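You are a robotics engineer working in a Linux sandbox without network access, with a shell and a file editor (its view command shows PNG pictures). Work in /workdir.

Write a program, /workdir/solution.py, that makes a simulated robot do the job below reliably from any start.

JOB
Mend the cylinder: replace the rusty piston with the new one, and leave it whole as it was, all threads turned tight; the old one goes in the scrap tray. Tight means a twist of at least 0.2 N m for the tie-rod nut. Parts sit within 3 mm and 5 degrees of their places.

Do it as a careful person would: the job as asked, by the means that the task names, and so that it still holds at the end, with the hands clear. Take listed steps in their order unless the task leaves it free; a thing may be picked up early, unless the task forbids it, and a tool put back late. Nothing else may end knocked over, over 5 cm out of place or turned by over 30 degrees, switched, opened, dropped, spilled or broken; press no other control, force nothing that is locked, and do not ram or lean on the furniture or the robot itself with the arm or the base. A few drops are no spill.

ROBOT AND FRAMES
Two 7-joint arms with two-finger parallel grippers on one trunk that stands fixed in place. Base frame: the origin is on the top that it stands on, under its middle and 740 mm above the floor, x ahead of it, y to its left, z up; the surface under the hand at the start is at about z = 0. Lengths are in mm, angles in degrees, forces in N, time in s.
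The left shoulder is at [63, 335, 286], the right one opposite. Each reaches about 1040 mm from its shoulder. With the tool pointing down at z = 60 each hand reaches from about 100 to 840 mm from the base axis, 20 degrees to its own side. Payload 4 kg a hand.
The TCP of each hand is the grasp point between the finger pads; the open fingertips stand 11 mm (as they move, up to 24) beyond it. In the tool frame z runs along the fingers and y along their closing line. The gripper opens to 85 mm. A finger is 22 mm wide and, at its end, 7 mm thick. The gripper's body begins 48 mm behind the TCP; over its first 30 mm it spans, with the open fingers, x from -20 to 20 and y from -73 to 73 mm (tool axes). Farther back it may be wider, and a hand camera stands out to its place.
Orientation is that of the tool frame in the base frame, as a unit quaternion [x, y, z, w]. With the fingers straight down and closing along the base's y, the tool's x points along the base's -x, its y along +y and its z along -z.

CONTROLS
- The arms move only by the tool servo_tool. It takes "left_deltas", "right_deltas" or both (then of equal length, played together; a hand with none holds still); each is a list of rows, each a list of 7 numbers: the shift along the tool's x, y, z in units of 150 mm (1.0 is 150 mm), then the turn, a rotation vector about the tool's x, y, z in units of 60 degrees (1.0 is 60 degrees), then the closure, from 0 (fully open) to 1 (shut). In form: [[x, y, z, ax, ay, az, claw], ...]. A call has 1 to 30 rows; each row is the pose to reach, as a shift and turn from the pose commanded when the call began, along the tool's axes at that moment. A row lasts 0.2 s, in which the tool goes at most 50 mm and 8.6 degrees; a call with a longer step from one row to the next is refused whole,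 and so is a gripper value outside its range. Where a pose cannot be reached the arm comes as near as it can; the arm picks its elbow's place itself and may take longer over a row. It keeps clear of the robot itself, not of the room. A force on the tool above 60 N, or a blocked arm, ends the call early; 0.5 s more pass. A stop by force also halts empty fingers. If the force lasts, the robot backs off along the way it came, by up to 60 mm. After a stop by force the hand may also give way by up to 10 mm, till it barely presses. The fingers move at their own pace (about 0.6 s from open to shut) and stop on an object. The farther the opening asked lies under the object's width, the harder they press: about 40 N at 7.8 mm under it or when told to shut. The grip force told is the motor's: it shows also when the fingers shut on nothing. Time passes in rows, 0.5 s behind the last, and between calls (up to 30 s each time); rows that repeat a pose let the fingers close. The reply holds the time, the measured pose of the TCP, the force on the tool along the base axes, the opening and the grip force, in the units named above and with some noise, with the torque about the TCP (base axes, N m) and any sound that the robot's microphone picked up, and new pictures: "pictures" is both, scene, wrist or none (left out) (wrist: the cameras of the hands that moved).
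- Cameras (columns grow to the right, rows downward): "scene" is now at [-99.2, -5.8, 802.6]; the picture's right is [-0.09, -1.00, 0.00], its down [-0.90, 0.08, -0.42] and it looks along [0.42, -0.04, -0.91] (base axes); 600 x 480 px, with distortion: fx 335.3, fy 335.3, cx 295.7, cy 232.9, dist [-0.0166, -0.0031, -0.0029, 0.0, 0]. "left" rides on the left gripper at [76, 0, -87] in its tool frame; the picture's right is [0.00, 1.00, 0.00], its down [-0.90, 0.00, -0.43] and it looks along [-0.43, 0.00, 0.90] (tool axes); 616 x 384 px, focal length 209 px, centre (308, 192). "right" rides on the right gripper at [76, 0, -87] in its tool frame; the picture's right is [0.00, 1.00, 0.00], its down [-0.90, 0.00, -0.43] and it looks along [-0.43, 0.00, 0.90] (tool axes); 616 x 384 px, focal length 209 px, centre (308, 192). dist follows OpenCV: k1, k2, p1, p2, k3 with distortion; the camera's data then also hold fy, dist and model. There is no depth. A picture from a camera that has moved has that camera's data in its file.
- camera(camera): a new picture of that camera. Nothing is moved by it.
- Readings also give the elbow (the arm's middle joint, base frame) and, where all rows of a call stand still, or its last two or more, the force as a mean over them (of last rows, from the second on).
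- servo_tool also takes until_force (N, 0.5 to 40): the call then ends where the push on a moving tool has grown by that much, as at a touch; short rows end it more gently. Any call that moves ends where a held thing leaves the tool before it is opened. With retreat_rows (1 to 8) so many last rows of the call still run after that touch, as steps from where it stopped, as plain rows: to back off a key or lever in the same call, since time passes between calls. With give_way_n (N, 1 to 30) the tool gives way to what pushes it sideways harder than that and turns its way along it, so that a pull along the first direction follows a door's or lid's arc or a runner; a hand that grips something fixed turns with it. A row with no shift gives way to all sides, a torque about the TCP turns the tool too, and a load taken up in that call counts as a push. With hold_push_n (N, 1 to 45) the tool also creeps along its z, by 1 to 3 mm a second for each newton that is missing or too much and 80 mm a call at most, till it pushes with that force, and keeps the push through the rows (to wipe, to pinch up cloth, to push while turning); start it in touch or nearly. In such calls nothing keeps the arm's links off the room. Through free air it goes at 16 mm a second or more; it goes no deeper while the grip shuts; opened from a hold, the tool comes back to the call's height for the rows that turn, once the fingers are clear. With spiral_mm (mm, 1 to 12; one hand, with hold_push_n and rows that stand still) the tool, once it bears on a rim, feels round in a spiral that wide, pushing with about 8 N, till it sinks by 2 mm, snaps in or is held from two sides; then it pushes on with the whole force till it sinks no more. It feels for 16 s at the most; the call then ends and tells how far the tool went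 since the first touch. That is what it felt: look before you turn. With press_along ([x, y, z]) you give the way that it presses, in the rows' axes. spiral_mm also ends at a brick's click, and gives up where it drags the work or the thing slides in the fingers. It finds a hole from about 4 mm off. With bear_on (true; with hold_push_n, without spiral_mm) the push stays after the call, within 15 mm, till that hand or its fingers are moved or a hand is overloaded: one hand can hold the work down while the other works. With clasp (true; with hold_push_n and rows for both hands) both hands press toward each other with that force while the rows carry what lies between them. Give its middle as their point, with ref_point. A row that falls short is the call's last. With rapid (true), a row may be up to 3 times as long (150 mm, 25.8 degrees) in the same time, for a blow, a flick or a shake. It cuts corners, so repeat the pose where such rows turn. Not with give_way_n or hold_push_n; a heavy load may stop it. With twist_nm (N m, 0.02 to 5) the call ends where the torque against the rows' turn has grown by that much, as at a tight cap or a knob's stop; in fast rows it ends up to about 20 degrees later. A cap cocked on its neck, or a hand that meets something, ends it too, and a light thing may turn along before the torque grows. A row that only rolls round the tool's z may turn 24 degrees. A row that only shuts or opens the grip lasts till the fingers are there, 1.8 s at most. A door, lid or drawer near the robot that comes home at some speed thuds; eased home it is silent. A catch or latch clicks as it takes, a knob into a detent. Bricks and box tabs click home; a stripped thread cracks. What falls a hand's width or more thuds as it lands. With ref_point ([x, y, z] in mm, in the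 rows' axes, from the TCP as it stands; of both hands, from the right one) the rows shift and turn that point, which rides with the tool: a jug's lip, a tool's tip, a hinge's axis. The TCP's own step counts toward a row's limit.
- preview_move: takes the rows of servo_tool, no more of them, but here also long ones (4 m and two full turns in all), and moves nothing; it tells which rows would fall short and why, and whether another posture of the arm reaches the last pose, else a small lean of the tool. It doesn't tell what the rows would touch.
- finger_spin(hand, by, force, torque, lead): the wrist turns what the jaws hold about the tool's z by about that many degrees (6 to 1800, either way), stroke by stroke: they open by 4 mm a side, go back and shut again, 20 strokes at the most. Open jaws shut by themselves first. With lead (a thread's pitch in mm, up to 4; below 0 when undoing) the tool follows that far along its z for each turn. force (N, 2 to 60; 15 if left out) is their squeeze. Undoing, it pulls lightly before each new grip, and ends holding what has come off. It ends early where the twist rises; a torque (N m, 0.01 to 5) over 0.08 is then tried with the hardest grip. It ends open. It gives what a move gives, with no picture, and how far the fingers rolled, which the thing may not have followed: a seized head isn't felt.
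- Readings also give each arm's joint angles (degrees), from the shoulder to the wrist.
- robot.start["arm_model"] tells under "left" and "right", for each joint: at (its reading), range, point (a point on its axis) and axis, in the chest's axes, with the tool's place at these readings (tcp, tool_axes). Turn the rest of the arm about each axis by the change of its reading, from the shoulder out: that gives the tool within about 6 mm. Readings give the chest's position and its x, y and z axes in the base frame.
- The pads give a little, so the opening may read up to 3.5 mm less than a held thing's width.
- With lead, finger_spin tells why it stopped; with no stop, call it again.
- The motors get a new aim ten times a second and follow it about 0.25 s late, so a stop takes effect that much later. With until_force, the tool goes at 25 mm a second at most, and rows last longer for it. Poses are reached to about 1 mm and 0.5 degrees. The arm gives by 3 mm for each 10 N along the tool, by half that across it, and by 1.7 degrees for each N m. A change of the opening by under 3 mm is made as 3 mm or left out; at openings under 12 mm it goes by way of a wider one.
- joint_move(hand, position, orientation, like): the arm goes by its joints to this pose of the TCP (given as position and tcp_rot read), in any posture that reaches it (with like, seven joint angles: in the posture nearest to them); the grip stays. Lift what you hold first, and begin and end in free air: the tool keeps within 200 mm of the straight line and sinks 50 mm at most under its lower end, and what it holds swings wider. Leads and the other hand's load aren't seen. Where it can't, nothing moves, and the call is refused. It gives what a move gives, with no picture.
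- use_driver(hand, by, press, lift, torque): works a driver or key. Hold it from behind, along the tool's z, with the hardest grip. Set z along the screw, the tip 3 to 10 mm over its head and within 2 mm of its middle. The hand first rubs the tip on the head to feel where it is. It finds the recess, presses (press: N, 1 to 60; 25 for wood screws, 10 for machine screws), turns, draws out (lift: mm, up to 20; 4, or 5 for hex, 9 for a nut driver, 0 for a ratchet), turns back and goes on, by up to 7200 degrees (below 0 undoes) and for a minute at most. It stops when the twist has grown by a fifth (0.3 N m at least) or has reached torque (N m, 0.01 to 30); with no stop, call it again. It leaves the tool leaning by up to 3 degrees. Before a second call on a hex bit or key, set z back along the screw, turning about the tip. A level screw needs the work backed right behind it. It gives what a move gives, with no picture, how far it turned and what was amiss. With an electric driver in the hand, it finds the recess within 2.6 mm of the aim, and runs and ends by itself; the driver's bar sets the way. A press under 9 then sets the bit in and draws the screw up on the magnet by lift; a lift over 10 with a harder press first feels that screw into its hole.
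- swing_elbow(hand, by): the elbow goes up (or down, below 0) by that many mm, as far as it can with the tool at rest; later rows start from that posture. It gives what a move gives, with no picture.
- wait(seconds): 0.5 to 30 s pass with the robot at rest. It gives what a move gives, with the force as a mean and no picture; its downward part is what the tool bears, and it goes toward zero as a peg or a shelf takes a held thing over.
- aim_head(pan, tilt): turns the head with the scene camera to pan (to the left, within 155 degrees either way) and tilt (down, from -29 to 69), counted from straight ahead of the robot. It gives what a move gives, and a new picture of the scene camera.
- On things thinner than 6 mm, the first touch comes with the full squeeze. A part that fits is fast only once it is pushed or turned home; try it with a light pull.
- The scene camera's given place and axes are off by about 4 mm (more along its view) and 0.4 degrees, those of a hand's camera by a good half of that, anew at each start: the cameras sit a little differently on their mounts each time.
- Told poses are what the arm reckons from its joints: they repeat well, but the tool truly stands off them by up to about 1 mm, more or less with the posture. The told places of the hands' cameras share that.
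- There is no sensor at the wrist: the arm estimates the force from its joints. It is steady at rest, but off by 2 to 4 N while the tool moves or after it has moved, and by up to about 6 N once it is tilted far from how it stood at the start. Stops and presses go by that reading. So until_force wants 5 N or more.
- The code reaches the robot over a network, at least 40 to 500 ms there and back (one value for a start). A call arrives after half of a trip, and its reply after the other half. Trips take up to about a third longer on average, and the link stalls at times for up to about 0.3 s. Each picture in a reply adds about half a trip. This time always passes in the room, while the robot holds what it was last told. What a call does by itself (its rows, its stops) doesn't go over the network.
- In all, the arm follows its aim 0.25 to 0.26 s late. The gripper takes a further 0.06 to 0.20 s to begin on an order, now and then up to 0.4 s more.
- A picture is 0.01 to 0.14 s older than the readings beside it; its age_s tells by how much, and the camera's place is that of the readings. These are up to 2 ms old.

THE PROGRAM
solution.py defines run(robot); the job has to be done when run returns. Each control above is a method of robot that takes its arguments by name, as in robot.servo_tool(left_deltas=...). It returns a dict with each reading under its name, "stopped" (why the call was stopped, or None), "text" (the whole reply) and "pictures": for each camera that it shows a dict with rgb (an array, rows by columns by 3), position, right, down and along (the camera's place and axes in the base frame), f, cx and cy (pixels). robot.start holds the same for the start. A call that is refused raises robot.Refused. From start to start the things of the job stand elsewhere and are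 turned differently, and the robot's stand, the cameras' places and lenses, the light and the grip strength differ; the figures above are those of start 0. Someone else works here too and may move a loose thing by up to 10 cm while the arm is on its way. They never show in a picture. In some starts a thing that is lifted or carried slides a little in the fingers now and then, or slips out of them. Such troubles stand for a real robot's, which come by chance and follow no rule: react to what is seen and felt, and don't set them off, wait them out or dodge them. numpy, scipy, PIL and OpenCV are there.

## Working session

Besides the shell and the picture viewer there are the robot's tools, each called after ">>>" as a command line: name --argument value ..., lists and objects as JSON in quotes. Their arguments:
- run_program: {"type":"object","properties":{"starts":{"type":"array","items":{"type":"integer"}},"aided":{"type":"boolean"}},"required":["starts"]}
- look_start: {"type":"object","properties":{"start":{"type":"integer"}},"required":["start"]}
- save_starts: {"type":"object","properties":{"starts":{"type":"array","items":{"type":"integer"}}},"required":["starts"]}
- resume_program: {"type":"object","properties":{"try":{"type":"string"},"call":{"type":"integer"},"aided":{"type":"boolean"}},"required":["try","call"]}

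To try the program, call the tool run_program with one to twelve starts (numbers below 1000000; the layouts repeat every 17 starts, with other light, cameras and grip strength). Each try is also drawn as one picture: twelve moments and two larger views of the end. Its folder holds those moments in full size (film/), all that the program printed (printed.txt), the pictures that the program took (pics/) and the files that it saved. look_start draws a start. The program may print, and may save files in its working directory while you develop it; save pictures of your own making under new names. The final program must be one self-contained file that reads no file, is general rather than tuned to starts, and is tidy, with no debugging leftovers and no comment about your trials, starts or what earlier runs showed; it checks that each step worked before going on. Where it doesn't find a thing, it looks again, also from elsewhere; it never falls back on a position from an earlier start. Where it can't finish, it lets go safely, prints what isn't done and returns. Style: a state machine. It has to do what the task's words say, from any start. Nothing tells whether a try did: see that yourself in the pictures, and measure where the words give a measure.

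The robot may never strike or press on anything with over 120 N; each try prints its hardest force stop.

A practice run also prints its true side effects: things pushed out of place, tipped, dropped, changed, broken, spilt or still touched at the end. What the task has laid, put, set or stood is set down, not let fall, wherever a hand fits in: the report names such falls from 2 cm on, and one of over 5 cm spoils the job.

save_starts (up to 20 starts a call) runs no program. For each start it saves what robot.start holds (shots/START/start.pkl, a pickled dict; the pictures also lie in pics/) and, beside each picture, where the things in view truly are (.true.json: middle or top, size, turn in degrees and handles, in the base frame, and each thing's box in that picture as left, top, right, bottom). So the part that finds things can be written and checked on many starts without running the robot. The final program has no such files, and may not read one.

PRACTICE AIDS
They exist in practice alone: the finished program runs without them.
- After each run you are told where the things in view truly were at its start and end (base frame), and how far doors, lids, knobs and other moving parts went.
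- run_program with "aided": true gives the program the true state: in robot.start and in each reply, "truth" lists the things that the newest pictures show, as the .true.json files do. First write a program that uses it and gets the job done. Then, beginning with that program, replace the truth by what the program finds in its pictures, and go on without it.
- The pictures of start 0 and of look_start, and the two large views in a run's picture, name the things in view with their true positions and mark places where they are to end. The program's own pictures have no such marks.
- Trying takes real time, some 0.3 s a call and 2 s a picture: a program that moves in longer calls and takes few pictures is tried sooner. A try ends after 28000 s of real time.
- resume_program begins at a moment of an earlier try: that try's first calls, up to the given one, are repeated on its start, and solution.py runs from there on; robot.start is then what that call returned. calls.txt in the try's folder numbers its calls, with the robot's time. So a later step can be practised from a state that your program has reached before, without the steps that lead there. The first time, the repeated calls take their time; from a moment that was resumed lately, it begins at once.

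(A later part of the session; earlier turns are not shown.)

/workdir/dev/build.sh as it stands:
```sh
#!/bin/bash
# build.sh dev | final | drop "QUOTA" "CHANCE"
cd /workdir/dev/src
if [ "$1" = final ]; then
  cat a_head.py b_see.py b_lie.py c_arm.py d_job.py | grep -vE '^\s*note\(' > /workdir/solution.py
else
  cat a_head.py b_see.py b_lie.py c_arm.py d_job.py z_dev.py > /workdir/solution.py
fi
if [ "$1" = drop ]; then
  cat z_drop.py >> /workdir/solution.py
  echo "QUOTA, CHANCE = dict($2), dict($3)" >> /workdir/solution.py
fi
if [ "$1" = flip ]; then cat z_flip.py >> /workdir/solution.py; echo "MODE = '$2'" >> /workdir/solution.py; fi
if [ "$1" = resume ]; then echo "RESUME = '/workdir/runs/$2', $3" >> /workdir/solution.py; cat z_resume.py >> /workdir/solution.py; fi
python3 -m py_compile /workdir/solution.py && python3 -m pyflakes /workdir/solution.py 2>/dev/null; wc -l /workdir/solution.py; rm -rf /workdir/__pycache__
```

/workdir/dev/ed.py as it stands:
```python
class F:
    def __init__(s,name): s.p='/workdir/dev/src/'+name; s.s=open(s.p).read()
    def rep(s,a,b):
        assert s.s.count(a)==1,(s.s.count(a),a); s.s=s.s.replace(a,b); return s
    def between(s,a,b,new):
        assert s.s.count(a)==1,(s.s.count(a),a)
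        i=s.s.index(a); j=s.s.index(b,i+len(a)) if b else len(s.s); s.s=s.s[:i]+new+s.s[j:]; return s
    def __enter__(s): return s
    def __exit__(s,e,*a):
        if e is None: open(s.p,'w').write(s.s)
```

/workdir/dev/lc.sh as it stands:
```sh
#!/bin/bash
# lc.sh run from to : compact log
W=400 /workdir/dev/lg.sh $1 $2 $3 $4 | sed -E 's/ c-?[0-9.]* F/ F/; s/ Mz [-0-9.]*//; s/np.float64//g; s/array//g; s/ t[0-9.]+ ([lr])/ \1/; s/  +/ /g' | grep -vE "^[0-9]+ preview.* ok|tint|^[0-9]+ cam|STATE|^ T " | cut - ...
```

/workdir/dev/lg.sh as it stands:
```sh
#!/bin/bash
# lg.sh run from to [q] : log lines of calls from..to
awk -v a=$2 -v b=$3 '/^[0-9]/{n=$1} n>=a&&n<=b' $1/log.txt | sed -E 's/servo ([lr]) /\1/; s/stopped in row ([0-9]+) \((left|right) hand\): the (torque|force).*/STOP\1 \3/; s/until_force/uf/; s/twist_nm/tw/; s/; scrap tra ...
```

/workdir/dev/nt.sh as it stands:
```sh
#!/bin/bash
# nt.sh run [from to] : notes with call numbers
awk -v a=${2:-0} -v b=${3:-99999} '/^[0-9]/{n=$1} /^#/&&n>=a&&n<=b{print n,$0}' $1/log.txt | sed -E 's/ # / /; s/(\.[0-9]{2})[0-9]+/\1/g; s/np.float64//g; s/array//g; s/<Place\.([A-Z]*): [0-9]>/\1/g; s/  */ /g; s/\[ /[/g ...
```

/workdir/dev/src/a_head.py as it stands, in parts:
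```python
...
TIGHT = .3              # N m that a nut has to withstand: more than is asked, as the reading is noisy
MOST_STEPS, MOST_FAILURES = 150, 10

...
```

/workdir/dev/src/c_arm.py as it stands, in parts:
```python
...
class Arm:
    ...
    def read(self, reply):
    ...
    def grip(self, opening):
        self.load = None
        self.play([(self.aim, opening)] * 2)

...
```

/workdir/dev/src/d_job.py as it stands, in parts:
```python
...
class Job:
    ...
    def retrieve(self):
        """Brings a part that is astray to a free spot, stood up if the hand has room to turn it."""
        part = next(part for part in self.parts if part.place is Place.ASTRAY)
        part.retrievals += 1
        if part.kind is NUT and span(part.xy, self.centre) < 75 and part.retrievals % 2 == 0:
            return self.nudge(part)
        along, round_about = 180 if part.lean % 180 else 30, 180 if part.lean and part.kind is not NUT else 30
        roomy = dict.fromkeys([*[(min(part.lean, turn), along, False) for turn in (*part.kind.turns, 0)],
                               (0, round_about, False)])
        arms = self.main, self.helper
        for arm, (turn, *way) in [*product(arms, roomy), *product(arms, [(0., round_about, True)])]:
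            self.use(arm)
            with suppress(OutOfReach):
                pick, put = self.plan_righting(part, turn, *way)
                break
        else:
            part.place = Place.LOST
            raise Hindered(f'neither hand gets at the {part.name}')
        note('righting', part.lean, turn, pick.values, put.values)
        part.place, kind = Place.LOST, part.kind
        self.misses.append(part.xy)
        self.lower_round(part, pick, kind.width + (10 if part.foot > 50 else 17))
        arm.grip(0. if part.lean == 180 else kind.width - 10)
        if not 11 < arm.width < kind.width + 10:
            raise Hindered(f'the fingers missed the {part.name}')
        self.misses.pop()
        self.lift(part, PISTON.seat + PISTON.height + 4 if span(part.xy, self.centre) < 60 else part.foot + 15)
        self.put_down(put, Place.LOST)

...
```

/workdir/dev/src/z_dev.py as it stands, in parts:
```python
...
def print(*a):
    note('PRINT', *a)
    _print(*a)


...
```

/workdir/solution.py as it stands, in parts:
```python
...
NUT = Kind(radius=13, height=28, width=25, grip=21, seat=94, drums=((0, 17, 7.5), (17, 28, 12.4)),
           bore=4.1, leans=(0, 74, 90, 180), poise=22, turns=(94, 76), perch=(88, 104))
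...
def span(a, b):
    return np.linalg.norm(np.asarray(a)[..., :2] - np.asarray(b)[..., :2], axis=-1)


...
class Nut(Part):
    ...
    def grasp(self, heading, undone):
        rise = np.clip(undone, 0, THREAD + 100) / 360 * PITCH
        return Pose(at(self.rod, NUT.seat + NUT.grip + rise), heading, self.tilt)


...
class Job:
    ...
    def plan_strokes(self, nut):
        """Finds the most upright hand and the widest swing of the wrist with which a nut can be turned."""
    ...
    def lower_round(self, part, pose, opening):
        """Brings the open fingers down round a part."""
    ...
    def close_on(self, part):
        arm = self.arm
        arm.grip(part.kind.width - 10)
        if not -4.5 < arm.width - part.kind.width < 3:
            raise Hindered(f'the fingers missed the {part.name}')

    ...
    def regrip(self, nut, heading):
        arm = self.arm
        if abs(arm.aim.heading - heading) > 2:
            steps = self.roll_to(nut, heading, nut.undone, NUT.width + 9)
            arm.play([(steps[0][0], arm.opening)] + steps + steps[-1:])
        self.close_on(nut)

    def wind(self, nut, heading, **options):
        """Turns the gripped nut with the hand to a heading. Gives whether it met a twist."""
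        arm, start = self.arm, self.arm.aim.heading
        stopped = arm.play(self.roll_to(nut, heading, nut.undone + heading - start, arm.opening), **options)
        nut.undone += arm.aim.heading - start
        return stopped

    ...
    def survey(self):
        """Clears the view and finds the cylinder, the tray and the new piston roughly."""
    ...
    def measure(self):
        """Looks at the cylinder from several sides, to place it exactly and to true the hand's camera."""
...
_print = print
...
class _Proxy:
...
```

```bash
cd /workdir; python3 - <<'E'
exec(open('/workdir/dev/ed.py').read())
with F('d_job.py') as f:
    f.rep("arm.grip(0. if part.lean == 180 else kind.width - 10)", "arm.grip(0.)")
with F('a_head.py') as f:
    f.rep("MOST_STEPS, MOST_FAILURES = 150, 10", "MOST_STEPS, MOST_FAILURES = 200, 15")
E
W=150 dev/nt.sh runs/035_start240 | grep -v tint | head -50;  W=150 dev/nt.sh runs/035_start248 | grep -v tint | sed -n '12,50p'
```

```text
 STATE SURVEY
9 STATE MEASURE
28 calibrated [-2.69 -1.1 1.99 -0.07 -0.13 -0.03] [146 211.13] 0.1 0.11 0.1
28 STATE REMOVE_NUT
99 STATE REMOVE_NUT
196 PRINT remove_nut: the part has slipped out of the fingers
198 STATE SEARCH
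211 examine [113.82 179.87] 3 [(([115.48, 180.17]), 0.0, 102.0, CYLINDER), (([113.89, 180.11]), 0.0, 102.0, CYLINDER), (([114.15, 178.26]), 0.0, 102.0
211 STATE REMOVE_NUT
235 STATE REMOVE_NUT
308 STATE REMOVE_NUT
364 STATE REMOVE_HEAD
377 STATE SCRAP_PISTON
386 tray depth 78.63
392 STATE FIT_PISTON
401 PRINT fit_piston: the fingers missed the new piston
403 STATE FIT_PISTON
422 hold [[1.49 0.42]]
431 STATE FIT_HEAD
456 hold [[-0.23 0.85] [-0.09 -0.77]]
472 STATE FIT_NUT
484 hold [[-0.88 0.03]]
548 tight -75.72
550 STATE FIT_NUT
562 hold [[0.73 0.01]]
653 tight -58.67
655 STATE FIT_NUT
670 hold [[1.71 0.3 ]]
747 tight -225.76
749 STATE FIT_NUT
761 hold [[-0.58 0.08]]
820 tight -170.31
826 yaws 56.0 -135.0 180.0 135.0
826 STATE FIT_NUT
837 tight -102.3
839 STATE FIT_NUT
853 tight -84.05
855 STATE FIT_NUT
866 tight -106.94
868 STATE FIT_NUT
880 tight -170.12
886 yaws 56.0 -142.0 180.0 133.0
886 STATE INSPECT
890 spun 56.0 -142.0 180.0 133.0
899 examine [180.98 -97.05] 3 [(([180.39, -97.42]), 0.0, 4.0, TRAY), (([182.29, -96.06]), 0.0, 4.0, TRAY)]
902 nuts [(0.04), (0.15), (0.14), (0.13)]
902 port 0.1
905 PRINT The cylinder is mended.
253 hold [[-0.75 -0.2 ]]
259 STATE FIT_HEAD
272 hold [[-1.01 -0.03] [-0.61 -0.77]]
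277 STATE FIT_NUT
287 PRINT _fit_nut_logged: the part has slipped out of the fingers
289 STATE SEARCH
298 examine [326.99 -129.54] 3 []
298 astray 0.6 [317.46 -113.95 0.11] ((72.96), 114.83)
298 STATE RETRIEVE
300 righting 72.96 0 [314.25 -107.01 17.11 -65.17 -12 0 ] [205.71 121.31 21 -87.89 -12 0 ]
315 STATE SEARCH
324 examine [207.6 121.99] 3 []
324 astray 0.56 [208.53 111.26 0 ] ((73.73), 91.24)
324 STATE RETRIEVE
326 righting 73.73 73.73 [208.36 118.94 17 91.24 -12 0 ] [109.71 121.31 21 203.71 61.73 0 ]
337 STATE SEARCH
347 examine [110.7 121.41] 3 [(([106.54, 119.48]), 0.0, 0.0, BENCH), (([106.26, 119.42]), 0.0, 0.0, BENCH), (([106.24, 119.31]), 0.0, 0.0, BENCH)]
347 STATE FIT_NUT
361 hold [[-0.93 -0.92]]
400 tight -87.27
402 STATE FIT_NUT
414 hold [[0.62 0.19]]
452 tight -50.25
454 STATE FIT_NUT
468 hold [[-0.57 0.04]]
513 tight -176.75
515 STATE FIT_NUT
528 hold [[-0.46 0.13]]
566 tight -48.51
572 yaws -100.0 -72.0 -79.0 -89.0
572 STATE FIT_NUT
583 tight -97.84
585 STATE FIT_NUT
601 tight -480.12
603 STATE FIT_NUT
613 tight -108.77
615 STATE FIT_NUT
625 tight -76.18
631 yaws -100.0 -79.0 -80.0 -89.0
```

```bash
cd /workdir; W=150 dev/lc.sh runs/035_start240 190 198; W=200 dev/lg.sh runs/035_start240 393 405 | cut -c1-170; dev/build.sh dev
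```

```text
190 luf=7 n=6 o=15 p 115.3 180 122.6 h-29.6 t-12 F 0.5 0.7 -0.3 w 25.2 39.2 STOP3 force
191 l n=14 o=34 p 113.9 180.1 121.8 h-110.1 t-12.1 F 0.9 -0.5 0.5 w 34 0 
192 l n=2 o=15 p 114.8 179.5 122.2 h-110.1 t-12.1 F 2.8 0.9 1.3 w 24.5 37.3 
193 l n=12 o=15 p 115.4 179.8 122.1 h-30 t-11.8 F 3.9 1 0.3 w 24.5 37.4 
194 luf=7 n=6 o=15 p 113.7 179.8 130.9 h-30.2 t-12 F -0.3 -0.7 -0.4 w 24.5 37.7 
195 luf=20 n=2 o=15 p 114.6 179.6 137.3 h-30.3 t-11.9 F 0 1.4 3.4 w 24.8 0.3 
196 l n=2 o=15 p 113.8 179.9 168.6 h-30.2 t-11.8 F -0.3 0.7 0.9 w 15 0.1 stopped in row 2 (left hand): the held t 
# PRINT remove_nut: the part has slipped out of the fingers
197 l n=2 o=24 p 114 179.7 169 h-30.2 t-11.8 F 0.6 0.9 -0.4 w 24.1 0.2 
198 l n=1 o=24 p 113.9 179.8 170.1 h-30.2 t-11.8 F -0.5 0.1 -0.2 w 24.1 0.1 
393 preview l  n=18 o=36 ok
394 preview l  n=9 o=36 ok
395 t1007.7 l n=30 o=36 p 170.6 386.9 235.7 h27.5 t-21.6 c-0.1 F 0.5 0.8 1.4 Mz 0.18 w 36 0  
396 cam left
  T new 171,392,50 y16; head 332,166,18 y108; nut 158,78,14 y65; nut 229,79,14 y18; nut 362,270,14 y-135; nut 291,43,14 y117; rusty 181,-97,54 y70 t0
397 t1008.8 l n=2 o=36 p 170.6 392.6 174.4 h27.4 t-22.3 c0.2 F -1.4 -1.1 1.4 Mz 0.39 w 36 0  
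398 cam left
  T new 171,392,50 y16; head 332,166,18 y108; nut 158,78,14 y65; nut 229,79,14 y18; nut 362,270,14 y-135; nut 291,43,14 y117; rusty 181,-97,54 y70 t0
399 t1009.9 l n=2 o=36 p 170.6 392.4 125.1 h27.7 t-22 c-0 F -0.6 -0.2 2.7 Mz 0.26 w 36 0  
400 t1012.9 luf=9 n=12 o=36 p 171.1 392.6 66.4 h27.7 t-22 c-0 F -0.8 -1.3 1.1 Mz 0.23 w 36 0  
401 t1014.3 l n=2 o=6 p 171.1 392.5 66.5 h27.7 t-22 c-0 F -0.7 -1.4 1.1 Mz 0.25 w 6.1 0.1  
# PRINT fit_piston: the fingers missed the new piston
402 t1015.5 l n=2 o=15 p 171.1 392.5 66.4 h27.7 t-22 c-0 F -0.6 -1.3 1.1 Mz 0.24 w 15.3 0.1  
403 t1017.2 l n=6 o=15 p 170.6 392.5 170.6 h27.6 t-21.9 c-0.1 F -0.7 -1.6 0.3 Mz 0.09 w 15.3 0  
# STATE FIT_PISTON
404 preview l  n=5 o=36 ok
405 preview l  n=9 o=36 ok
1895 /workdir/solution.py
```

>>> run_program --starts '[252,253,254,255,256,257,258,259,260,264,268,274]' --aided true

```text
start 252: the program ran to its end; ended at 1422 s after 600 calls; force stops 0; side effects: none; picture: runs/036_start252/film.png
truly, at the start (base frame, mm): new piston middle [242.0, -249.0, 50.0], turned -32.0 degrees; cylinder head middle [247.0, -111.0, 92.0], turned -90.0 degrees; tie-rod nut middle [223.0, -80.0, 108.0], turned -90.0 degrees; tie-rod nut middle [223.0, -142.0, 108.0], turned -90.0 degrees; tie-rod nut middle [285.0, -80.0, 108.0], turned -90.0 degrees; tie-rod nut middle [285.0, -142.0, 108.0], turned -90.0 degrees; rusty piston middle [254.0, -111.0, 80.0], turned -90.0 degrees; scrap tray top [238.0, 159.0, 4.0], turned -91.0 degrees; stock carton middle [599.0, -428.0, 50.0], turned -89.0 degrees; black solenoid middle [369.0, -371.0, 16.0], turned -93.0 degrees; cylinder leaflet middle [526.0, -111.0, 133.0], turned -92.0 degrees; green solenoid middle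 [389.0, -491.0, 16.0], turned -99.0 degrees; stock carton middle [599.0, -608.0, 65.0], turned -90.0 degrees; stock carton middle [599.0, 206.0, 45.0], turned -91.0 degrees
truly, at the end (base frame, mm): new piston middle [254.0, -111.0, 80.0], turned -26.0 degrees; cylinder head middle [247.0, -110.0, 92.0], turned -91.0 degrees; tie-rod nut middle [223.0, -80.0, 108.0], turned -40.0 degrees; tie-rod nut middle [223.0, -142.0, 108.0], turned -75.0 degrees; tie-rod nut middle [285.0, -80.0, 108.0], turned -99.0 degrees; tie-rod nut middle [285.0, -142.0, 108.0], turned -37.0 degrees; rusty piston middle [236.0, 153.0, 54.0], turned -69.0 degrees; scrap tray top [238.0, 159.0, 4.0], turned -91.0 degrees; green solenoid middle [389.0, -491.0, 16.0], turned -99.0 degrees; black solenoid middle [369.0, -371.0, 16.0], turned -93.0 degrees
The cylinder is mended.

start 253: the program ran to its end; ended at 1460 s after 605 calls; force stops 0; side effects: none; picture: runs/036_start253/film.png
truly, at the start (base frame, mm): new piston middle [71.0, -134.0, 50.0], turned 11.0 degrees; cylinder head middle [197.0, -11.0, 92.0], turned -90.0 degrees; tie-rod nut middle [173.0, 20.0, 108.0], turned -90.0 degrees; tie-rod nut middle [173.0, -42.0, 108.0], turned -90.0 degrees; tie-rod nut middle [235.0, 20.0, 108.0], turned -90.0 degrees; tie-rod nut middle [235.0, -42.0, 108.0], turned -90.0 degrees; rusty piston middle [204.0, -11.0, 80.0], turned -90.0 degrees; scrap tray top [239.0, 324.0, 4.0], turned -115.0 degrees; cylinder leaflet middle [517.0, -11.0, 133.0], turned -88.0 degrees; stock carton middle [549.0, 306.0, 45.0], turned -91.0 degrees; stock carton middle [549.0, 486.0, 60.0], turned -90.0 degrees; scrap tray middle [239.0, 324.0, 15.0], turned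 -115.0 degrees; stock carton middle [549.0, -328.0, 50.0], turned -90.0 degrees; black solenoid middle [319.0, -271.0, 16.0], turned -93.0 degrees
truly, at the end (base frame, mm): new piston middle [204.0, -11.0, 80.0], turned 33.0 degrees; cylinder head middle [197.0, -11.0, 92.0], turned -90.0 degrees; tie-rod nut middle [173.0, 20.0, 108.0], turned -75.0 degrees; tie-rod nut middle [173.0, -42.0, 108.0], turned -75.0 degrees; tie-rod nut middle [235.0, 20.0, 108.0], turned -91.0 degrees; tie-rod nut middle [235.0, -42.0, 108.0], turned -79.0 degrees; rusty piston middle [232.0, 317.0, 54.0], turned -27.0 degrees; scrap tray top [239.0, 324.0, 4.0], turned -115.0 degrees; green solenoid middle [339.0, -391.0, 16.0], turned -99.0 degrees; stock carton middle [549.0, -508.0, 65.0], turned -90.0 degrees; stock carton middle [549.0, 486.0, 60.0], turned -90.0 degrees
The cylinder is mended.

start 254: the program ran to its end; ended at 1524 s after 603 calls; force stops 0; side effects: none; picture: runs/036_start254/film.png
truly, at the start (base frame, mm): new piston middle [266.0, -208.0, 50.0], turned -2.0 degrees; cylinder head middle [247.0, -11.0, 92.0], turned -90.0 degrees; tie-rod nut middle [223.0, 20.0, 108.0], turned -90.0 degrees; tie-rod nut middle [223.0, -42.0, 108.0], turned -90.0 degrees; tie-rod nut middle [285.0, 20.0, 108.0], turned -90.0 degrees; tie-rod nut middle [285.0, -42.0, 108.0], turned -90.0 degrees; rusty piston middle [254.0, -11.0, 80.0], turned -90.0 degrees; scrap tray top [237.0, 244.0, 4.0], turned -109.0 degrees; cylinder leaflet middle [553.0, -12.0, 133.0], turned -89.0 degrees; black solenoid middle [369.0, -271.0, 16.0], turned -93.0 degrees; stock carton middle [599.0, -328.0, 50.0], turned -90.0 degrees; stock carton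 middle [599.0, 306.0, 45.0], turned -91.0 degrees; green solenoid middle [389.0, -391.0, 16.0], turned -99.0 degrees; scrap tray middle [237.0, 244.0, 15.0], turned -109.0 degrees
truly, at the end (base frame, mm): new piston middle [254.0, -11.0, 80.0], turned 26.0 degrees; cylinder head middle [247.0, -11.0, 92.0], turned -90.0 degrees; tie-rod nut middle [223.0, 20.0, 108.0], turned -79.0 degrees; tie-rod nut middle [223.0, -42.0, 108.0], turned -76.0 degrees; tie-rod nut middle [285.0, 20.0, 108.0], turned -91.0 degrees; tie-rod nut middle [285.0, -42.0, 108.0], turned -179.0 degrees; rusty piston middle [225.0, 240.0, 54.0], turned -75.0 degrees; scrap tray top [237.0, 244.0, 4.0], turned -109.0 degrees; green solenoid middle [389.0, -391.0, 16.0], turned -99.0 degrees
The cylinder is mended.

start 255: the program ran to its end; ended at 1639 s after 629 calls; force stops 0; side effects: none; picture: runs/036_start255/film.png
truly, at the start (base frame, mm): new piston middle [184.0, -280.0, 50.0], turned 142.0 degrees; cylinder head middle [247.0, -111.0, 92.0], turned -90.0 degrees; tie-rod nut middle [223.0, -80.0, 108.0], turned -90.0 degrees; tie-rod nut middle [223.0, -142.0, 108.0], turned -90.0 degrees; tie-rod nut middle [285.0, -80.0, 108.0], turned -90.0 degrees; tie-rod nut middle [285.0, -142.0, 108.0], turned -90.0 degrees; rusty piston middle [254.0, -111.0, 80.0], turned -90.0 degrees; scrap tray top [224.0, 152.0, 4.0], turned -62.0 degrees; cylinder leaflet middle [582.0, -112.0, 133.0], turned -93.0 degrees; stock carton middle [599.0, 206.0, 45.0], turned -91.0 degrees; black solenoid middle [369.0, -371.0, 16.0], turned -93.0 degrees; green solenoid middle [389.0, -491.0, 16.0], turned -99.0 degrees; stock carton middle [599.0, -428.0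, 50.0], turned -90.0 degrees; stock carton middle [599.0, 386.0, 60.0], turned -90.0 degrees
truly, at the end (base frame, mm): new piston middle [254.0, -111.0, 80.0], turned -166.0 degrees; cylinder head middle [247.0, -111.0, 92.0], turned -90.0 degrees; tie-rod nut middle [223.0, -80.0, 108.0], turned -120.0 degrees; tie-rod nut middle [223.0, -142.0, 108.0], turned -74.0 degrees; tie-rod nut middle [285.0, -80.0, 108.0], turned -98.0 degrees; tie-rod nut middle [285.0, -142.0, 108.0], turned -79.0 degrees; rusty piston middle [215.0, 158.0, 54.0], turned -72.0 degrees; scrap tray top [224.0, 152.0, 4.0], turned -62.0 degrees; green solenoid middle [389.0, -491.0, 16.0], turned -99.0 degrees; black solenoid middle [369.0, -371.0, 16.0], turned -93.0 degrees
fit_piston: the new piston has slid in the fingers
The cylinder is mended.

start 256: the program ran to its end; ended at 1484 s after 598 calls; force stops 0; side effects: none; picture: runs/036_start256/film.png
truly, at the start (base frame, mm): new piston middle [242.0, -326.0, 50.0], turned 109.0 degrees; cylinder head middle [247.0, -161.0, 92.0], turned -90.0 degrees; tie-rod nut middle [223.0, -130.0, 108.0], turned -90.0 degrees; tie-rod nut middle [223.0, -192.0, 108.0], turned -90.0 degrees; tie-rod nut middle [285.0, -130.0, 108.0], turned -90.0 degrees; tie-rod nut middle [285.0, -192.0, 108.0], turned -90.0 degrees; rusty piston middle [254.0, -161.0, 80.0], turned -90.0 degrees; scrap tray top [265.0, 108.0, 4.0], turned -105.0 degrees; black solenoid middle [369.0, -421.0, 16.0], turned -93.0 degrees; green solenoid middle [389.0, -541.0, 16.0], turned -99.0 degrees; stock carton middle [599.0, -478.0, 50.0], turned -89.0 degrees; cylinder leaflet middle [548.0, -161.0, 133.0], turned -90.0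 degrees; stock carton middle [599.0, -658.0, 65.0], turned -90.0 degrees; scrap tray middle [265.0, 108.0, 15.0], turned -105.0 degrees
truly, at the end (base frame, mm): new piston middle [254.0, -161.0, 80.0], turned 116.0 degrees; cylinder head middle [247.0, -161.0, 92.0], turned -90.0 degrees; tie-rod nut middle [223.0, -130.0, 108.0], turned -75.0 degrees; tie-rod nut middle [223.0, -192.0, 108.0], turned 172.0 degrees; tie-rod nut middle [285.0, -130.0, 108.0], turned 25.0 degrees; tie-rod nut middle [285.0, -192.0, 108.0], turned 82.0 degrees; rusty piston middle [263.0, 113.0, 54.0], turned -68.0 degrees; scrap tray top [265.0, 108.0, 4.0], turned -105.0 degrees; green solenoid middle [389.0, -541.0, 16.0], turned -99.0 degrees; black solenoid middle [369.0, -421.0, 16.0], turned -93.0 degrees
The cylinder is mended.

start 257: the program ran to its end; ended at 2297 s after 1037 calls; force stops 0; side effects: none; picture: runs/036_start257/film.png
truly, at the start (base frame, mm): new piston middle [171.0, 392.0, 50.0], turned 16.0 degrees; cylinder head middle [153.0, 211.0, 92.0], turned 90.0 degrees; tie-rod nut middle [177.0, 180.0, 108.0], turned 90.0 degrees; tie-rod nut middle [177.0, 242.0, 108.0], turned 90.0 degrees; tie-rod nut middle [115.0, 180.0, 108.0], turned 90.0 degrees; tie-rod nut middle [115.0, 242.0, 108.0], turned 90.0 degrees; rusty piston middle [146.0, 211.0, 80.0], turned 90.0 degrees; scrap tray top [183.0, -94.0, 4.0], turned 54.0 degrees; scrap tray middle [183.0, -94.0, 15.0], turned 54.0 degrees
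truly, at the end (base frame, mm): new piston middle [146.0, 211.0, 80.0], turned 173.0 degrees; cylinder head middle [152.0, 211.0, 92.0], turned 90.0 degrees; tie-rod nut middle [177.0, 180.0, 108.0], turned -165.0 degrees; tie-rod nut middle [177.0, 242.0, 108.0], turned -49.0 degrees; tie-rod nut middle [115.0, 180.0, 108.0], turned 139.0 degrees; tie-rod nut middle [115.0, 242.0, 108.0], turned 166.0 degrees; rusty piston middle [175.0, -90.0, 54.0], turned 69.0 degrees; scrap tray top [183.0, -94.0, 4.0], turned 54.0 degrees
fit_piston: the new piston has slid in the fingers
fit_head: the arm falls short
_fit_nut_logged: the arm falls short
_fit_nut_logged: the nut has slid in the fingers
_fit_nut_logged: the part has slipped out of the fingers
retrieve: the part has slipped out of the fingers
The cylinder is mended.

start 258: the program ran to its end; ended at 1558 s after 633 calls; force stops 0; side effects: none; picture: runs/036_start258/film.png
truly, at the start (base frame, mm): new piston middle [384.0, 25.0, 50.0], turned -171.0 degrees; cylinder head middle [247.0, 39.0, 92.0], turned -90.0 degrees; tie-rod nut middle [223.0, 70.0, 108.0], turned -90.0 degrees; tie-rod nut middle [223.0, 8.0, 108.0], turned -90.0 degrees; tie-rod nut middle [285.0, 70.0, 108.0], turned -90.0 degrees; tie-rod nut middle [285.0, 8.0, 108.0], turned -90.0 degrees; rusty piston middle [254.0, 39.0, 80.0], turned -90.0 degrees; scrap tray top [274.0, 376.0, 4.0], turned -127.0 degrees; stock carton middle [599.0, 536.0, 60.0], turned -90.0 degrees; stock carton middle [599.0, 356.0, 45.0], turned -91.0 degrees; scrap tray middle [274.0, 376.0, 15.0], turned -127.0 degrees; cylinder leaflet middle [541.0, 40.0, 133.0], turned -89.0 degrees; black solenoid middle [369.0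, -221.0, 16.0], turned -93.0 degrees
truly, at the end (base frame, mm): new piston middle [254.0, 39.0, 80.0], turned 123.0 degrees; cylinder head middle [247.0, 39.0, 92.0], turned -90.0 degrees; tie-rod nut middle [223.0, 70.0, 108.0], turned -73.0 degrees; tie-rod nut middle [223.0, 8.0, 108.0], turned 119.0 degrees; tie-rod nut middle [285.0, 70.0, 108.0], turned -91.0 degrees; tie-rod nut middle [285.0, 8.0, 108.0], turned -118.0 degrees; rusty piston middle [271.0, 380.0, 54.0], turned 121.0 degrees; scrap tray top [274.0, 376.0, 4.0], turned -127.0 degrees; scrap tray middle [274.0, 376.0, 15.0], turned -127.0 degrees; green solenoid middle [389.0, -341.0, 16.0], turned -99.0 degrees
_fit_nut_logged: the nut is not where it was
The cylinder is mended.

start 259: the program ran to its end; ended at 1563 s after 612 calls; force stops 0; side effects: none; picture: runs/036_start259/film.png
truly, at the start (base frame, mm): new piston middle [369.0, -108.0, 50.0], turned -109.0 degrees; cylinder head middle [247.0, -111.0, 92.0], turned -90.0 degrees; tie-rod nut middle [223.0, -80.0, 108.0], turned -90.0 degrees; tie-rod nut middle [223.0, -142.0, 108.0], turned -90.0 degrees; tie-rod nut middle [285.0, -80.0, 108.0], turned -90.0 degrees; tie-rod nut middle [285.0, -142.0, 108.0], turned -90.0 degrees; rusty piston middle [254.0, -111.0, 80.0], turned -90.0 degrees; scrap tray top [193.0, 120.0, 4.0], turned -126.0 degrees; cylinder leaflet middle [573.0, -111.0, 133.0], turned -87.0 degrees; black solenoid middle [369.0, -371.0, 16.0], turned -93.0 degrees; stock carton middle [599.0, -428.0, 50.0], turned -89.0 degrees; scrap tray middle [193.0, 120.0, 15.0], turned -126.0 degrees; stock carton middle [599.0, 206.0, 45.0], turned -91.0 degrees; green solenoid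 middle [389.0, -491.0, 16.0], turned -99.0 degrees
truly, at the end (base frame, mm): new piston middle [253.0, -111.0, 80.0], turned -161.0 degrees; cylinder head middle [247.0, -110.0, 92.0], turned -90.0 degrees; tie-rod nut middle [223.0, -80.0, 108.0], turned -78.0 degrees; tie-rod nut middle [223.0, -142.0, 108.0], turned -72.0 degrees; tie-rod nut middle [285.0, -80.0, 108.0], turned -97.0 degrees; tie-rod nut middle [285.0, -142.0, 108.0], turned -77.0 degrees; rusty piston middle [190.0, 123.0, 54.0], turned -81.0 degrees; scrap tray top [193.0, 120.0, 4.0], turned -126.0 degrees; green solenoid middle [389.0, -491.0, 16.0], turned -99.0 degrees; black solenoid middle [369.0, -371.0, 16.0], turned -93.0 degrees
The cylinder is mended.

start 260: the program ran to its end; ended at 1445 s after 603 calls; force stops 0; side effects: none; picture: runs/036_start260/film.png
truly, at the start (base frame, mm): new piston middle [356.0, -35.0, 50.0], turned 1.0 degrees; cylinder head middle [247.0, -161.0, 92.0], turned -90.0 degrees; tie-rod nut middle [223.0, -130.0, 108.0], turned -90.0 degrees; tie-rod nut middle [223.0, -192.0, 108.0], turned -90.0 degrees; tie-rod nut middle [285.0, -130.0, 108.0], turned -90.0 degrees; tie-rod nut middle [285.0, -192.0, 108.0], turned -90.0 degrees; rusty piston middle [254.0, -161.0, 80.0], turned -90.0 degrees; scrap tray top [185.0, 169.0, 4.0], turned -90.0 degrees; cylinder leaflet middle [529.0, -160.0, 133.0], turned -92.0 degrees; black solenoid middle [369.0, -421.0, 16.0], turned -93.0 degrees; stock carton middle [599.0, 156.0, 45.0], turned -91.0 degrees; scrap tray middle [185.0, 169.0, 15.0], turned -90.0 degrees; green solenoid middle [389.0, -541.0, 16.0], turned -99.0 degrees; stock carton middle [599.0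, -478.0, 50.0], turned -90.0 degrees; stock carton middle [599.0, 336.0, 60.0], turned -90.0 degrees
truly, at the end (base frame, mm): new piston middle [254.0, -161.0, 80.0], turned 25.0 degrees; cylinder head middle [246.0, -160.0, 92.0], turned -90.0 degrees; tie-rod nut middle [223.0, -130.0, 108.0], turned -116.0 degrees; tie-rod nut middle [223.0, -192.0, 108.0], turned -71.0 degrees; tie-rod nut middle [285.0, -130.0, 108.0], turned 72.0 degrees; tie-rod nut middle [285.0, -192.0, 108.0], turned -117.0 degrees; rusty piston middle [172.0, 126.0, 54.0], turned -82.0 degrees; scrap tray top [185.0, 169.0, 4.0], turned -90.0 degrees; green solenoid middle [389.0, -541.0, 16.0], turned -99.0 degrees; black solenoid middle [369.0, -421.0, 16.0], turned -93.0 degrees
The cylinder is mended.

start 264: the program ran to its end; ended at 1443 s after 649 calls; force stops 0; side effects: none; picture: runs/036_start264/film.png
truly, at the start (base frame, mm): new piston middle [359.0, -107.0, 50.0], turned 142.0 degrees; cylinder head middle [247.0, -211.0, 92.0], turned -90.0 degrees; tie-rod nut middle [223.0, -180.0, 108.0], turned -90.0 degrees; tie-rod nut middle [223.0, -242.0, 108.0], turned -90.0 degrees; tie-rod nut middle [285.0, -180.0, 108.0], turned -90.0 degrees; tie-rod nut middle [285.0, -242.0, 108.0], turned -90.0 degrees; rusty piston middle [254.0, -211.0, 80.0], turned -90.0 degrees; scrap tray top [165.0, 74.0, 4.0], turned -79.0 degrees; cylinder leaflet middle [543.0, -213.0, 133.0], turned -92.0 degrees; stock carton middle [599.0, -528.0, 50.0], turned -90.0 degrees; green solenoid middle [389.0, -591.0, 16.0], turned -99.0 degrees; black solenoid middle [369.0, -471.0, 16.0], turned -93.0 degrees; stock carton middle [599.0, -708.0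, 65.0], turned -90.0 degrees; stock carton middle [599.0, 106.0, 45.0], turned -91.0 degrees
truly, at the end (base frame, mm): new piston middle [254.0, -211.0, 80.0], turned 167.0 degrees; cylinder head middle [247.0, -211.0, 92.0], turned -91.0 degrees; tie-rod nut middle [223.0, -180.0, 108.0], turned -61.0 degrees; tie-rod nut middle [223.0, -242.0, 108.0], turned -33.0 degrees; tie-rod nut middle [285.0, -180.0, 108.0], turned 107.0 degrees; tie-rod nut middle [285.0, -242.0, 108.0], turned -81.0 degrees; rusty piston middle [164.0, 73.0, 54.0], turned -88.0 degrees; scrap tray top [165.0, 74.0, 4.0], turned -79.0 degrees; black solenoid middle [369.0, -471.0, 16.0], turned -93.0 degrees; green solenoid middle [389.0, -591.0, 16.0], turned -99.0 degrees
fit_piston: the new piston has slid in the fingers
The cylinder is mended.

start 268: the program ran to its end; ended at 1484 s after 647 calls; force stops 0; side effects: none; picture: runs/036_start268/film.png
truly, at the start (base frame, mm): new piston middle [215.0, -356.0, 50.0], turned -142.0 degrees; cylinder head middle [197.0, -161.0, 92.0], turned -90.0 degrees; tie-rod nut middle [173.0, -130.0, 108.0], turned -90.0 degrees; tie-rod nut middle [173.0, -192.0, 108.0], turned -90.0 degrees; tie-rod nut middle [235.0, -130.0, 108.0], turned -90.0 degrees; tie-rod nut middle [235.0, -192.0, 108.0], turned -90.0 degrees; rusty piston middle [204.0, -161.0, 80.0], turned -90.0 degrees; scrap tray top [163.0, 67.0, 4.0], turned -99.0 degrees; stock carton middle [549.0, -658.0, 65.0], turned -90.0 degrees; green solenoid middle [339.0, -541.0, 16.0], turned -99.0 degrees; stock carton middle [549.0, -478.0, 50.0], turned -89.0 degrees; cylinder leaflet middle [404.0, -161.0, 133.0], turned -90.0 degrees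; stock carton middle [549.0, -856.0, 60.0], turned -89.0 degrees; black solenoid middle [319.0, -421.0, 16.0], turned -93.0 degrees; stock carton middle [549.0, 156.0, 45.0], turned -91.0 degrees
truly, at the end (base frame, mm): new piston middle [204.0, -161.0, 80.0], turned -179.0 degrees; cylinder head middle [197.0, -160.0, 92.0], turned -90.0 degrees; tie-rod nut middle [173.0, -130.0, 108.0], turned 4.0 degrees; tie-rod nut middle [173.0, -192.0, 108.0], turned -33.0 degrees; tie-rod nut middle [235.0, -130.0, 108.0], turned 75.0 degrees; tie-rod nut middle [235.0, -192.0, 108.0], turned -74.0 degrees; rusty piston middle [162.0, 69.0, 54.0], turned -85.0 degrees; scrap tray top [163.0, 67.0, 4.0], turned -99.0 degrees; green solenoid middle [339.0, -541.0, 16.0], turned -99.0 degrees; black solenoid middle [319.0, -421.0, 16.0], turned -93.0 degrees; stock carton middle [549.0, -658.0, 65.0], turned -90.0 degrees; stock carton middle [549.0, -478.0, 50.0], turned -89.0 degrees
fit_piston: the new piston has slid in the fingers
_fit_nut_logged: the fingers missed the nut
The cylinder is mended.

start 274: the program ran to its end; ended at 2270 s after 990 calls; force stops 0; side effects: none; picture: runs/036_start274/film.png
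truly, at the start (base frame, mm): new piston middle [171.0, 392.0, 50.0], turned 16.0 degrees; cylinder head middle [153.0, 211.0, 92.0], turned 90.0 degrees; tie-rod nut middle [177.0, 180.0, 108.0], turned 90.0 degrees; tie-rod nut middle [177.0, 242.0, 108.0], turned 90.0 degrees; tie-rod nut middle [115.0, 180.0, 108.0], turned 90.0 degrees; tie-rod nut middle [115.0, 242.0, 108.0], turned 90.0 degrees; rusty piston middle [146.0, 211.0, 80.0], turned 90.0 degrees; scrap tray top [183.0, -94.0, 4.0], turned 54.0 degrees; scrap tray middle [183.0, -94.0, 15.0], turned 54.0 degrees
truly, at the end (base frame, mm): new piston middle [146.0, 212.0, 80.0], turned -66.0 degrees; cylinder head middle [153.0, 212.0, 92.0], turned 90.0 degrees; tie-rod nut middle [177.0, 180.0, 108.0], turned 136.0 degrees; tie-rod nut middle [177.0, 242.0, 108.0], turned 56.0 degrees; tie-rod nut middle [115.0, 180.0, 108.0], turned 141.0 degrees; tie-rod nut middle [115.0, 242.0, 108.0], turned -154.0 degrees; rusty piston middle [178.0, -95.0, 54.0], turned 70.0 degrees; scrap tray top [183.0, -94.0, 4.0], turned 54.0 degrees
_fit_nut_logged: the nut has slid in the fingers
_fit_nut_logged: the part has slipped out of the fingers
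_fit_nut_logged: the nut has slid in the fingers
The cylinder is mended.
```

```bash
cd /workdir; for r in runs/036_*; do echo "${r: -3} $(grep -E '^# (yaws|spun)' $r/log.txt | tr '\n' ' ' | sed 's/\.0//g')"; done; W=120 dev/nt.sh runs/036_start257 | grep -E "PRINT|STATE FIT_(HEAD|PIS)"; grep -n "tray depth" runs/036_start260/log.txt;  grep -oE "rusty [^;]*" runs/036_start260/log.txt | uniq
```

```text
252 # yaws -98 -70 -40 -36 # yaws -98 -75 -40 -36 # spun -99 -75 -40 -37 
253 # yaws -92 -70 -75 -77 # yaws -91 -75 -75 -78 # spun -91 -75 -75 -79 
254 # yaws -91 -69 -77 -178 # yaws -91 -76 -79 -179 # spun -91 -76 -79 -179 
255 # yaws -98 -70 -120 -78 # yaws -98 -74 -120 -79 # spun -98 -74 -120 -79 
256 # yaws 25 171 -74 83 # yaws 25 167 -75 83 # spun 25 172 -75 82 
257 # yaws -49 144 167 -164 # yaws -49 139 166 -165 # spun -49 139 166 -165 
258 # yaws -91 125 -77 -116 # yaws -91 120 -78 -117 # spun -91 119 -73 -118 
259 # yaws -97 -66 -77 -75 # yaws -97 -72 -78 -77 # spun -97 -72 -78 -77 
260 # yaws 72 -65 -116 -117 # yaws 72 -71 -116 -118 # spun 72 -71 -116 -117 
264 # yaws 107 -29 -66 -79 # yaws 107 -23 -67 -80 # spun 107 -33 -61 -81 
268 # yaws 75 -28 5 -73 # yaws 75 -33 4 -74 # spun 75 -33 4 -74 
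274 # yaws 56 143 -153 137 # yaws 56 141 -154 136 # spun 56 141 -154 136 
358 STATE FIT_PISTON
373 PRINT fit_piston: the new piston has slid in the fingers
384 STATE FIT_PISTON
422 STATE FIT_HEAD
440 PRINT fit_head: the arm falls short
442 STATE FIT_HEAD
502 PRINT _fit_nut_logged: the arm falls short
608 PRINT _fit_nut_logged: the nut has slid in the fingers
820 PRINT _fit_nut_logged: the part has slipped out of the fingers
849 PRINT retrieve: the part has slipped out of the fingers
1037 PRINT The cylinder is mended.
252:# tray depth 57.5
rusty 254,-161,80 y-90.0 t0
rusty 172,127,198 y-83.0 t0
rusty 172,126,54 y-82.0 t0
```

```bash
cd /workdir; W=120 dev/nt.sh runs/036_start264 | tail -22; tail -1 runs/036_start264/truth.jsonl | cut -c1-100; grep -m1 "tie-rod" runs/036_start264/truth.jsonl | python3 -c "
import sys,json
print([t for t in json.loads(sys.stdin.read())['truth'] if 'nut' in t['name']][0])"
```

```text
421 STATE FIT_NUT
435 hold [[-1.07 0.02]]
474 tight -67.92
476 STATE FIT_NUT
489 hold [[-0.3 -0.11]]
538 tight -211.0
544 yaws 107.0 -29.0 -66.0 -79.0
544 STATE FIT_NUT
555 tight -103.92
557 STATE FIT_NUT
568 tight -85.42
570 STATE FIT_NUT
586 tight -110.66
588 STATE FIT_NUT
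600 tight -112.31
606 yaws 107.0 -23.0 -67.0 -80.0
606 STATE INSPECT
633 spun 107.0 -33.0 -61.0 -81.0
642 examine [164.13 71.99] 3 [(([162.89, 72.66]), 0.0, 4.0, TRAY), (([164.25, 72.02]), 0.0, 4.0, TRAY), (([164.51, 72.68
645 nuts [(0.50), (0.54), (0.47), (0.54)]
645 port 179.84
649 PRINT The cylinder is mended.
{"n": 645, "pose": [253.3637906540337, -211.40636847793377, 190.300051987575, -70.04970746915983, -0
{'name': 'tie-rod nut', 'centre': [223.0, -180.0, 108.0], 'size': [25.0, 25.0, 28.0], 'yaw': -90.0, 'tilt': 0, 'foot_top_z': [94.0, 122.0]}
```

```bash
cd /workdir; awk '$1>=555 && $1<=570 || $1>=606 && $1<=630' runs/036_start264/log.txt | grep -E "^[0-9]+ t" | sed -E 's/ c-?[0-9.]* F/ F/; s/ q [-0-9 ]*/ /; s/servo //; s/ t[0-9.]+ / /' | cut -c1-330
```

```text
555 l twist_nm=0.3 n=4 o=15 p 284.5 -180.2 114.4 h30.2 t-0.1 F -1.3 0.7 0.7 Mz -0.2 w 24.4 40.8 stopped in row 4 (left hand): the torque 
556 l  n=2 o=34 p 284.1 -180.4 114.3 h30.4 t-0.1 F -1.9 0.0 -0.7 Mz -0.01 w 34.3 0.1 
557 l  n=3 o=34 p 283.6 -180.1 170.1 h30.4 t-0.1 F -0.3 0.1 -1.3 Mz -0.24 w 34.3 0.0 
558 l  n=5 o=34 p 222.8 -242.8 147.7 h35.9 t-0.1 F -0.4 1.3 0.6 Mz -0.12 w 34.3 0.0 
559 l  n=1 o=34 p 222.5 -242.5 146.3 h35.9 t-0.1 F -0.9 0.6 0.8 Mz 0.05 w 34.3 0.1 
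560 l until_force=9 n=7 o=34 p 222.6 -242.2 114.1 h35.9 t-0.1 F 1.0 0.7 1.4 Mz -0.05 w 34.3 0.0 
561 l  n=2 o=15 p 222.5 -242.1 114.5 h36.0 t-0.1 F -0.1 2.4 3.3 Mz -0.1 w 25.3 42.1 
562 l  n=2 o=15 p 222.5 -242.1 114.5 h36.0 t-0.1 F -0.1 2.7 2.6 Mz -0.02 w 25.3 43.2 
563 l twist_nm=0.3 n=18 o=15 p 222.6 -242.0 114.4 h34.6 t-0.1 F -1.8 -1.5 4.1 Mz -0.05 w 25.3 42.0 stopped in row 3 (left hand): the torque 
564 l  n=2 o=15 p 222.6 -242.0 114.4 h34.9 t-0.1 F -2.6 -2.9 3.0 Mz -0.06 w 25.3 42.4 
565 l twist_nm=0.8999999999999999 n=7 o=15 p 222.5 -242.3 114.8 h-38.8 t0.0 F -1.1 2.7 2.5 Mz 0.02 w 25.3 42.3 
566 l  n=9 o=34 p 221.9 -242.5 115.1 h36.4 t-0.0 F 0.5 0.7 -0.5 Mz -0.1 w 33.7 0.1 
567 l  n=2 o=15 p 222.0 -242.7 115.1 h36.4 t-0.0 F 0.9 -0.8 -1.5 Mz -0.04 w 24.9 45.2 
568 l twist_nm=0.3 n=4 o=15 p 222.1 -242.5 114.9 h25.4 t-0.1 F -1.7 -0.5 2.6 Mz -0.19 w 24.9 44.6 stopped in row 4 (left hand): the torque 
569 l  n=2 o=34 p 222.1 -242.5 114.9 h25.9 t-0.1 F -2.0 0.3 2.2 Mz -0.04 w 34.3 0.1 
570 l  n=3 o=34 p 222.2 -242.4 170.1 h25.9 t-0.1 F 1.2 -1.0 -1.1 Mz -0.04 w 34.3 0.1 
607 l  n=4 o=34 p 284.6 -180.8 147.0 h-66.7 t0.0 F -0.1 0.6 1.8 Mz 0.07 w 34.3 0.0 
608 l until_force=9 n=7 o=34 p 283.8 -180.4 113.9 h-66.7 t-0.1 F -1.5 0.4 1.5 Mz 0.05 w 34.3 0.0 
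609 finge l by=60 force=40 torque=0.25 p 284.6 -179.6 115.0 h-92.6 t-0.1 F 0.2 0.7 1.5 Mz 0.04 w 37.6 0.0 the twist at the wrist rose to the torqu fingers rolled: 20.0 | strokes: 2
610 l  n=2 o=34 p 284.6 -179.6 115.0 h-92.6 t-0.1 F 0.2 0.9 1.5 Mz 0.05 w 34.3 0.0 
611 l  n=3 o=34 p 284.5 -179.4 170.0 h-92.6 t0.0 F 1.4 -1.3 1.5 Mz -0.11 w 34.3 0.1 
612 l  n=5 o=34 p 222.3 -242.5 146.6 h-74.1 t-0.2 F -1.4 0.6 0.6 Mz -0.11 w 34.3 0.1 
613 l until_force=9 n=7 o=34 p 222.2 -242.6 114.5 h-74.1 t-0.2 F 0.4 -2.1 1.6 Mz -0.01 w 34.3 0.1 
614 finge l by=60 force=40 torque=0.25 p 222.6 -242.6 114.4 h-81.2 t-0.2 F -1.2 1.2 0.9 Mz -0.05 w 37.2 0.1 the twist at the wrist rose to the torqu fingers rolled: 1.0 | strokes: 2
615 l  n=2 o=34 p 222.6 -242.6 114.4 h-81.2 t-0.2 F -1.2 1.2 1.0 Mz -0.05 w 34.3 0.1 
616 l  n=3 o=34 p 222.6 -242.3 170.3 h-81.2 t-0.1 F -1.2 0.4 -1.0 Mz -0.23 w 34.3 0.1 
617 l  n=4 o=34 p 222.5 -180.7 147.1 h-72.0 t-0.2 F -0.7 0.9 0.6 Mz 0.11 w 34.3 0.1 
618 l until_force=9 n=7 o=34 p 222.4 -180.4 114.2 h-72.2 t-0.2 F -2.3 0.5 2.7 Mz 0.12 w 34.3 0.1 
619 finge l by=60 force=40 torque=0.25 p 222.5 -180.0 115.0 h-74.2 t-0.3 F 0.0 0.5 1.4 Mz -0.07 w 37.2 0.1 the twist at the wrist rose to the torqu fingers rolled: 2.0 | strokes: 2
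620 l  n=2 o=34 p 222.5 -180.0 115.0 h-74.2 t-0.3 F 0.0 0.4 1.5 Mz -0.06 w 34.3 0.1 
621 l  n=3 o=34 p 222.4 -180.1 170.2 h-74.2 t-0.2 F -2.1 0.9 -0.4 Mz -0.16 w 34.3 0.1 
622 l  n=5 o=34 p 284.9 -242.0 146.9 h-68.8 t-0.3 F -2.9 0.5 0.3 Mz 0.05 w 34.3 0.0 
623 l  n=1 o=34 p 283.5 -243.0 146.9 h-68.4 t-0.3 F -2.5 0.2 0.1 Mz -0.07 w 34.3 0.1 
624 l  n=1 o=34 p 284.7 -241.6 146.3 h-68.2 t0.1 F -1.2 -0.2 -0.6 Mz -0.12 w 34.3 0.1 
625 l  n=1 o=34 p 284.6 -243.0 146.6 h-68.8 t0.4 F 0.0 -2.0 -0.2 Mz -0.09 w 34.3 0.1 
626 l until_force=9 n=7 o=34 p 284.7 -243.2 115.3 h-68.8 t0.4 F -0.7 -0.6 1.2 Mz 0.05 w 34.3 0.0 
627 finge l by=60 force=40 torque=0.25 p 284.9 -242.8 114.7 h-69.2 t0.2 F 0.3 -1.2 1.3 Mz 0.07 w 37.6 0.0 the twist at the wrist rose to the torqu fingers rolled: 0.0 | strokes: 2
628 l  n=2 o=34 p 284.9 -242.8 114.7 h-69.2 t0.2 F 0.3 -1.2 1.2 Mz 0.06 w 34.3 0.1 
629 l  n=3 o=34 p 284.4 -242.7 169.5 h-69.3 t0.2 F 0.5 0.2 1.3 Mz -0.16 w 34.3 0.1 
```

```bash
cd /workdir; cat > dev/src/z_torque.py <<'E'


def _experiment(self):
    arm, nut = self.arm, self.nuts[1]
    self.plan_strokes(nut)

    def probe(tag):
        r = self.robot.wait(seconds=1.)
        arm.read(r)
        c = self.robot.camera(camera=arm.name)
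        T = [t for t in c['truth'] if 'nut' in t['name'] and span(t['centre'], nut.rod) < 5]
        _print(tag, 'h %.1f aim %.1f Mz %.2f w %.1f yaw %s' % (arm.pose.heading, arm.aim.heading, r[arm.name + '_moment'][2], arm.width, T[0]['yaw'] if T else None), file=out)

    out = open('torque.txt', 'w', buffering=1)
    mid = (nut.high + nut.low) / 2
    self.lower_round(nut, nut.grasp(mid, 0), NUT.width + 9)
    probe('open')
    self.close_on(nut)
    probe('shut')
    for k in range(1, 13):
        self.wind(nut, mid + 3 * k); probe('undo')
    self.wind(nut, mid + 70); probe('undo')
    self.wind(nut, mid + 45); probe('on')
    for k in range(1, 28):
        self.wind(nut, mid + 45 - 3 * k); probe('on')
    arm.grip(NUT.width + 9); probe('open')
    for k in range(10):
        self.regrip(nut, mid + 3.1 * k + 3); probe('shut')
        arm.grip(NUT.width + 9); probe('open')
    self.inspected = True
    raise KeyboardInterrupt


def run(robot):
    job = Job(_Proxy(robot))
    job.survey(); job.measure()
    try:
        _experiment(job)
    except KeyboardInterrupt:
        pass
E
dev/build.sh dev; cat dev/src/z_torque.py >> solution.py
```

```text
1895 /workdir/solution.py
```

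>>> run_program --starts '[0]' --aided true

```text
start 0: the program ran to its end; ended at 317 s after 233 calls; force stops 0; side effects: none; picture: runs/037_start0/film.png
truly, at the start (base frame, mm): new piston middle [184.0, -280.0, 50.0], turned 142.0 degrees; cylinder head middle [247.0, -111.0, 92.0], turned -90.0 degrees; tie-rod nut middle [223.0, -80.0, 108.0], turned -90.0 degrees; tie-rod nut middle [223.0, -142.0, 108.0], turned -90.0 degrees; tie-rod nut middle [285.0, -80.0, 108.0], turned -90.0 degrees; tie-rod nut middle [285.0, -142.0, 108.0], turned -90.0 degrees; rusty piston middle [254.0, -111.0, 80.0], turned -90.0 degrees; scrap tray top [224.0, 152.0, 4.0], turned -62.0 degrees; cylinder leaflet middle [582.0, -111.0, 133.0], turned -93.0 degrees; black solenoid middle [369.0, -371.0, 16.0], turned -93.0 degrees; stock carton middle [599.0, 206.0, 45.0], turned -91.0 degrees; green solenoid middle [389.0, -491.0, 16.0], turned -99.0 degrees; stock carton middle [599.0, -428.0, 50.0], turned -89.0 degrees; stock carton middle [599.0, -608.0, 65.0], turned -90.0 degrees
truly, at the end (base frame, mm): new piston middle [184.0, -280.0, 50.0], turned 142.0 degrees; cylinder head middle [247.0, -111.0, 92.0], turned -90.0 degrees; tie-rod nut middle [223.0, -80.0, 108.0], turned -90.0 degrees; tie-rod nut middle [223.0, -142.0, 108.0], turned -108.0 degrees; tie-rod nut middle [285.0, -80.0, 108.0], turned -90.0 degrees; tie-rod nut middle [285.0, -142.0, 108.0], turned -90.0 degrees; rusty piston middle [254.0, -111.0, 80.0], turned -90.0 degrees; scrap tray top [224.0, 152.0, 4.0], turned -62.0 degrees; black solenoid middle [369.0, -371.0, 16.0], turned -93.0 degrees; scrap tray middle [224.0, 152.0, 15.0], turned -62.0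 degrees; cylinder leaflet middle [582.0, -111.0, 133.0], turned -93.0 degrees; green solenoid middle [389.0, -491.0, 16.0], turned -99.0 degrees
```

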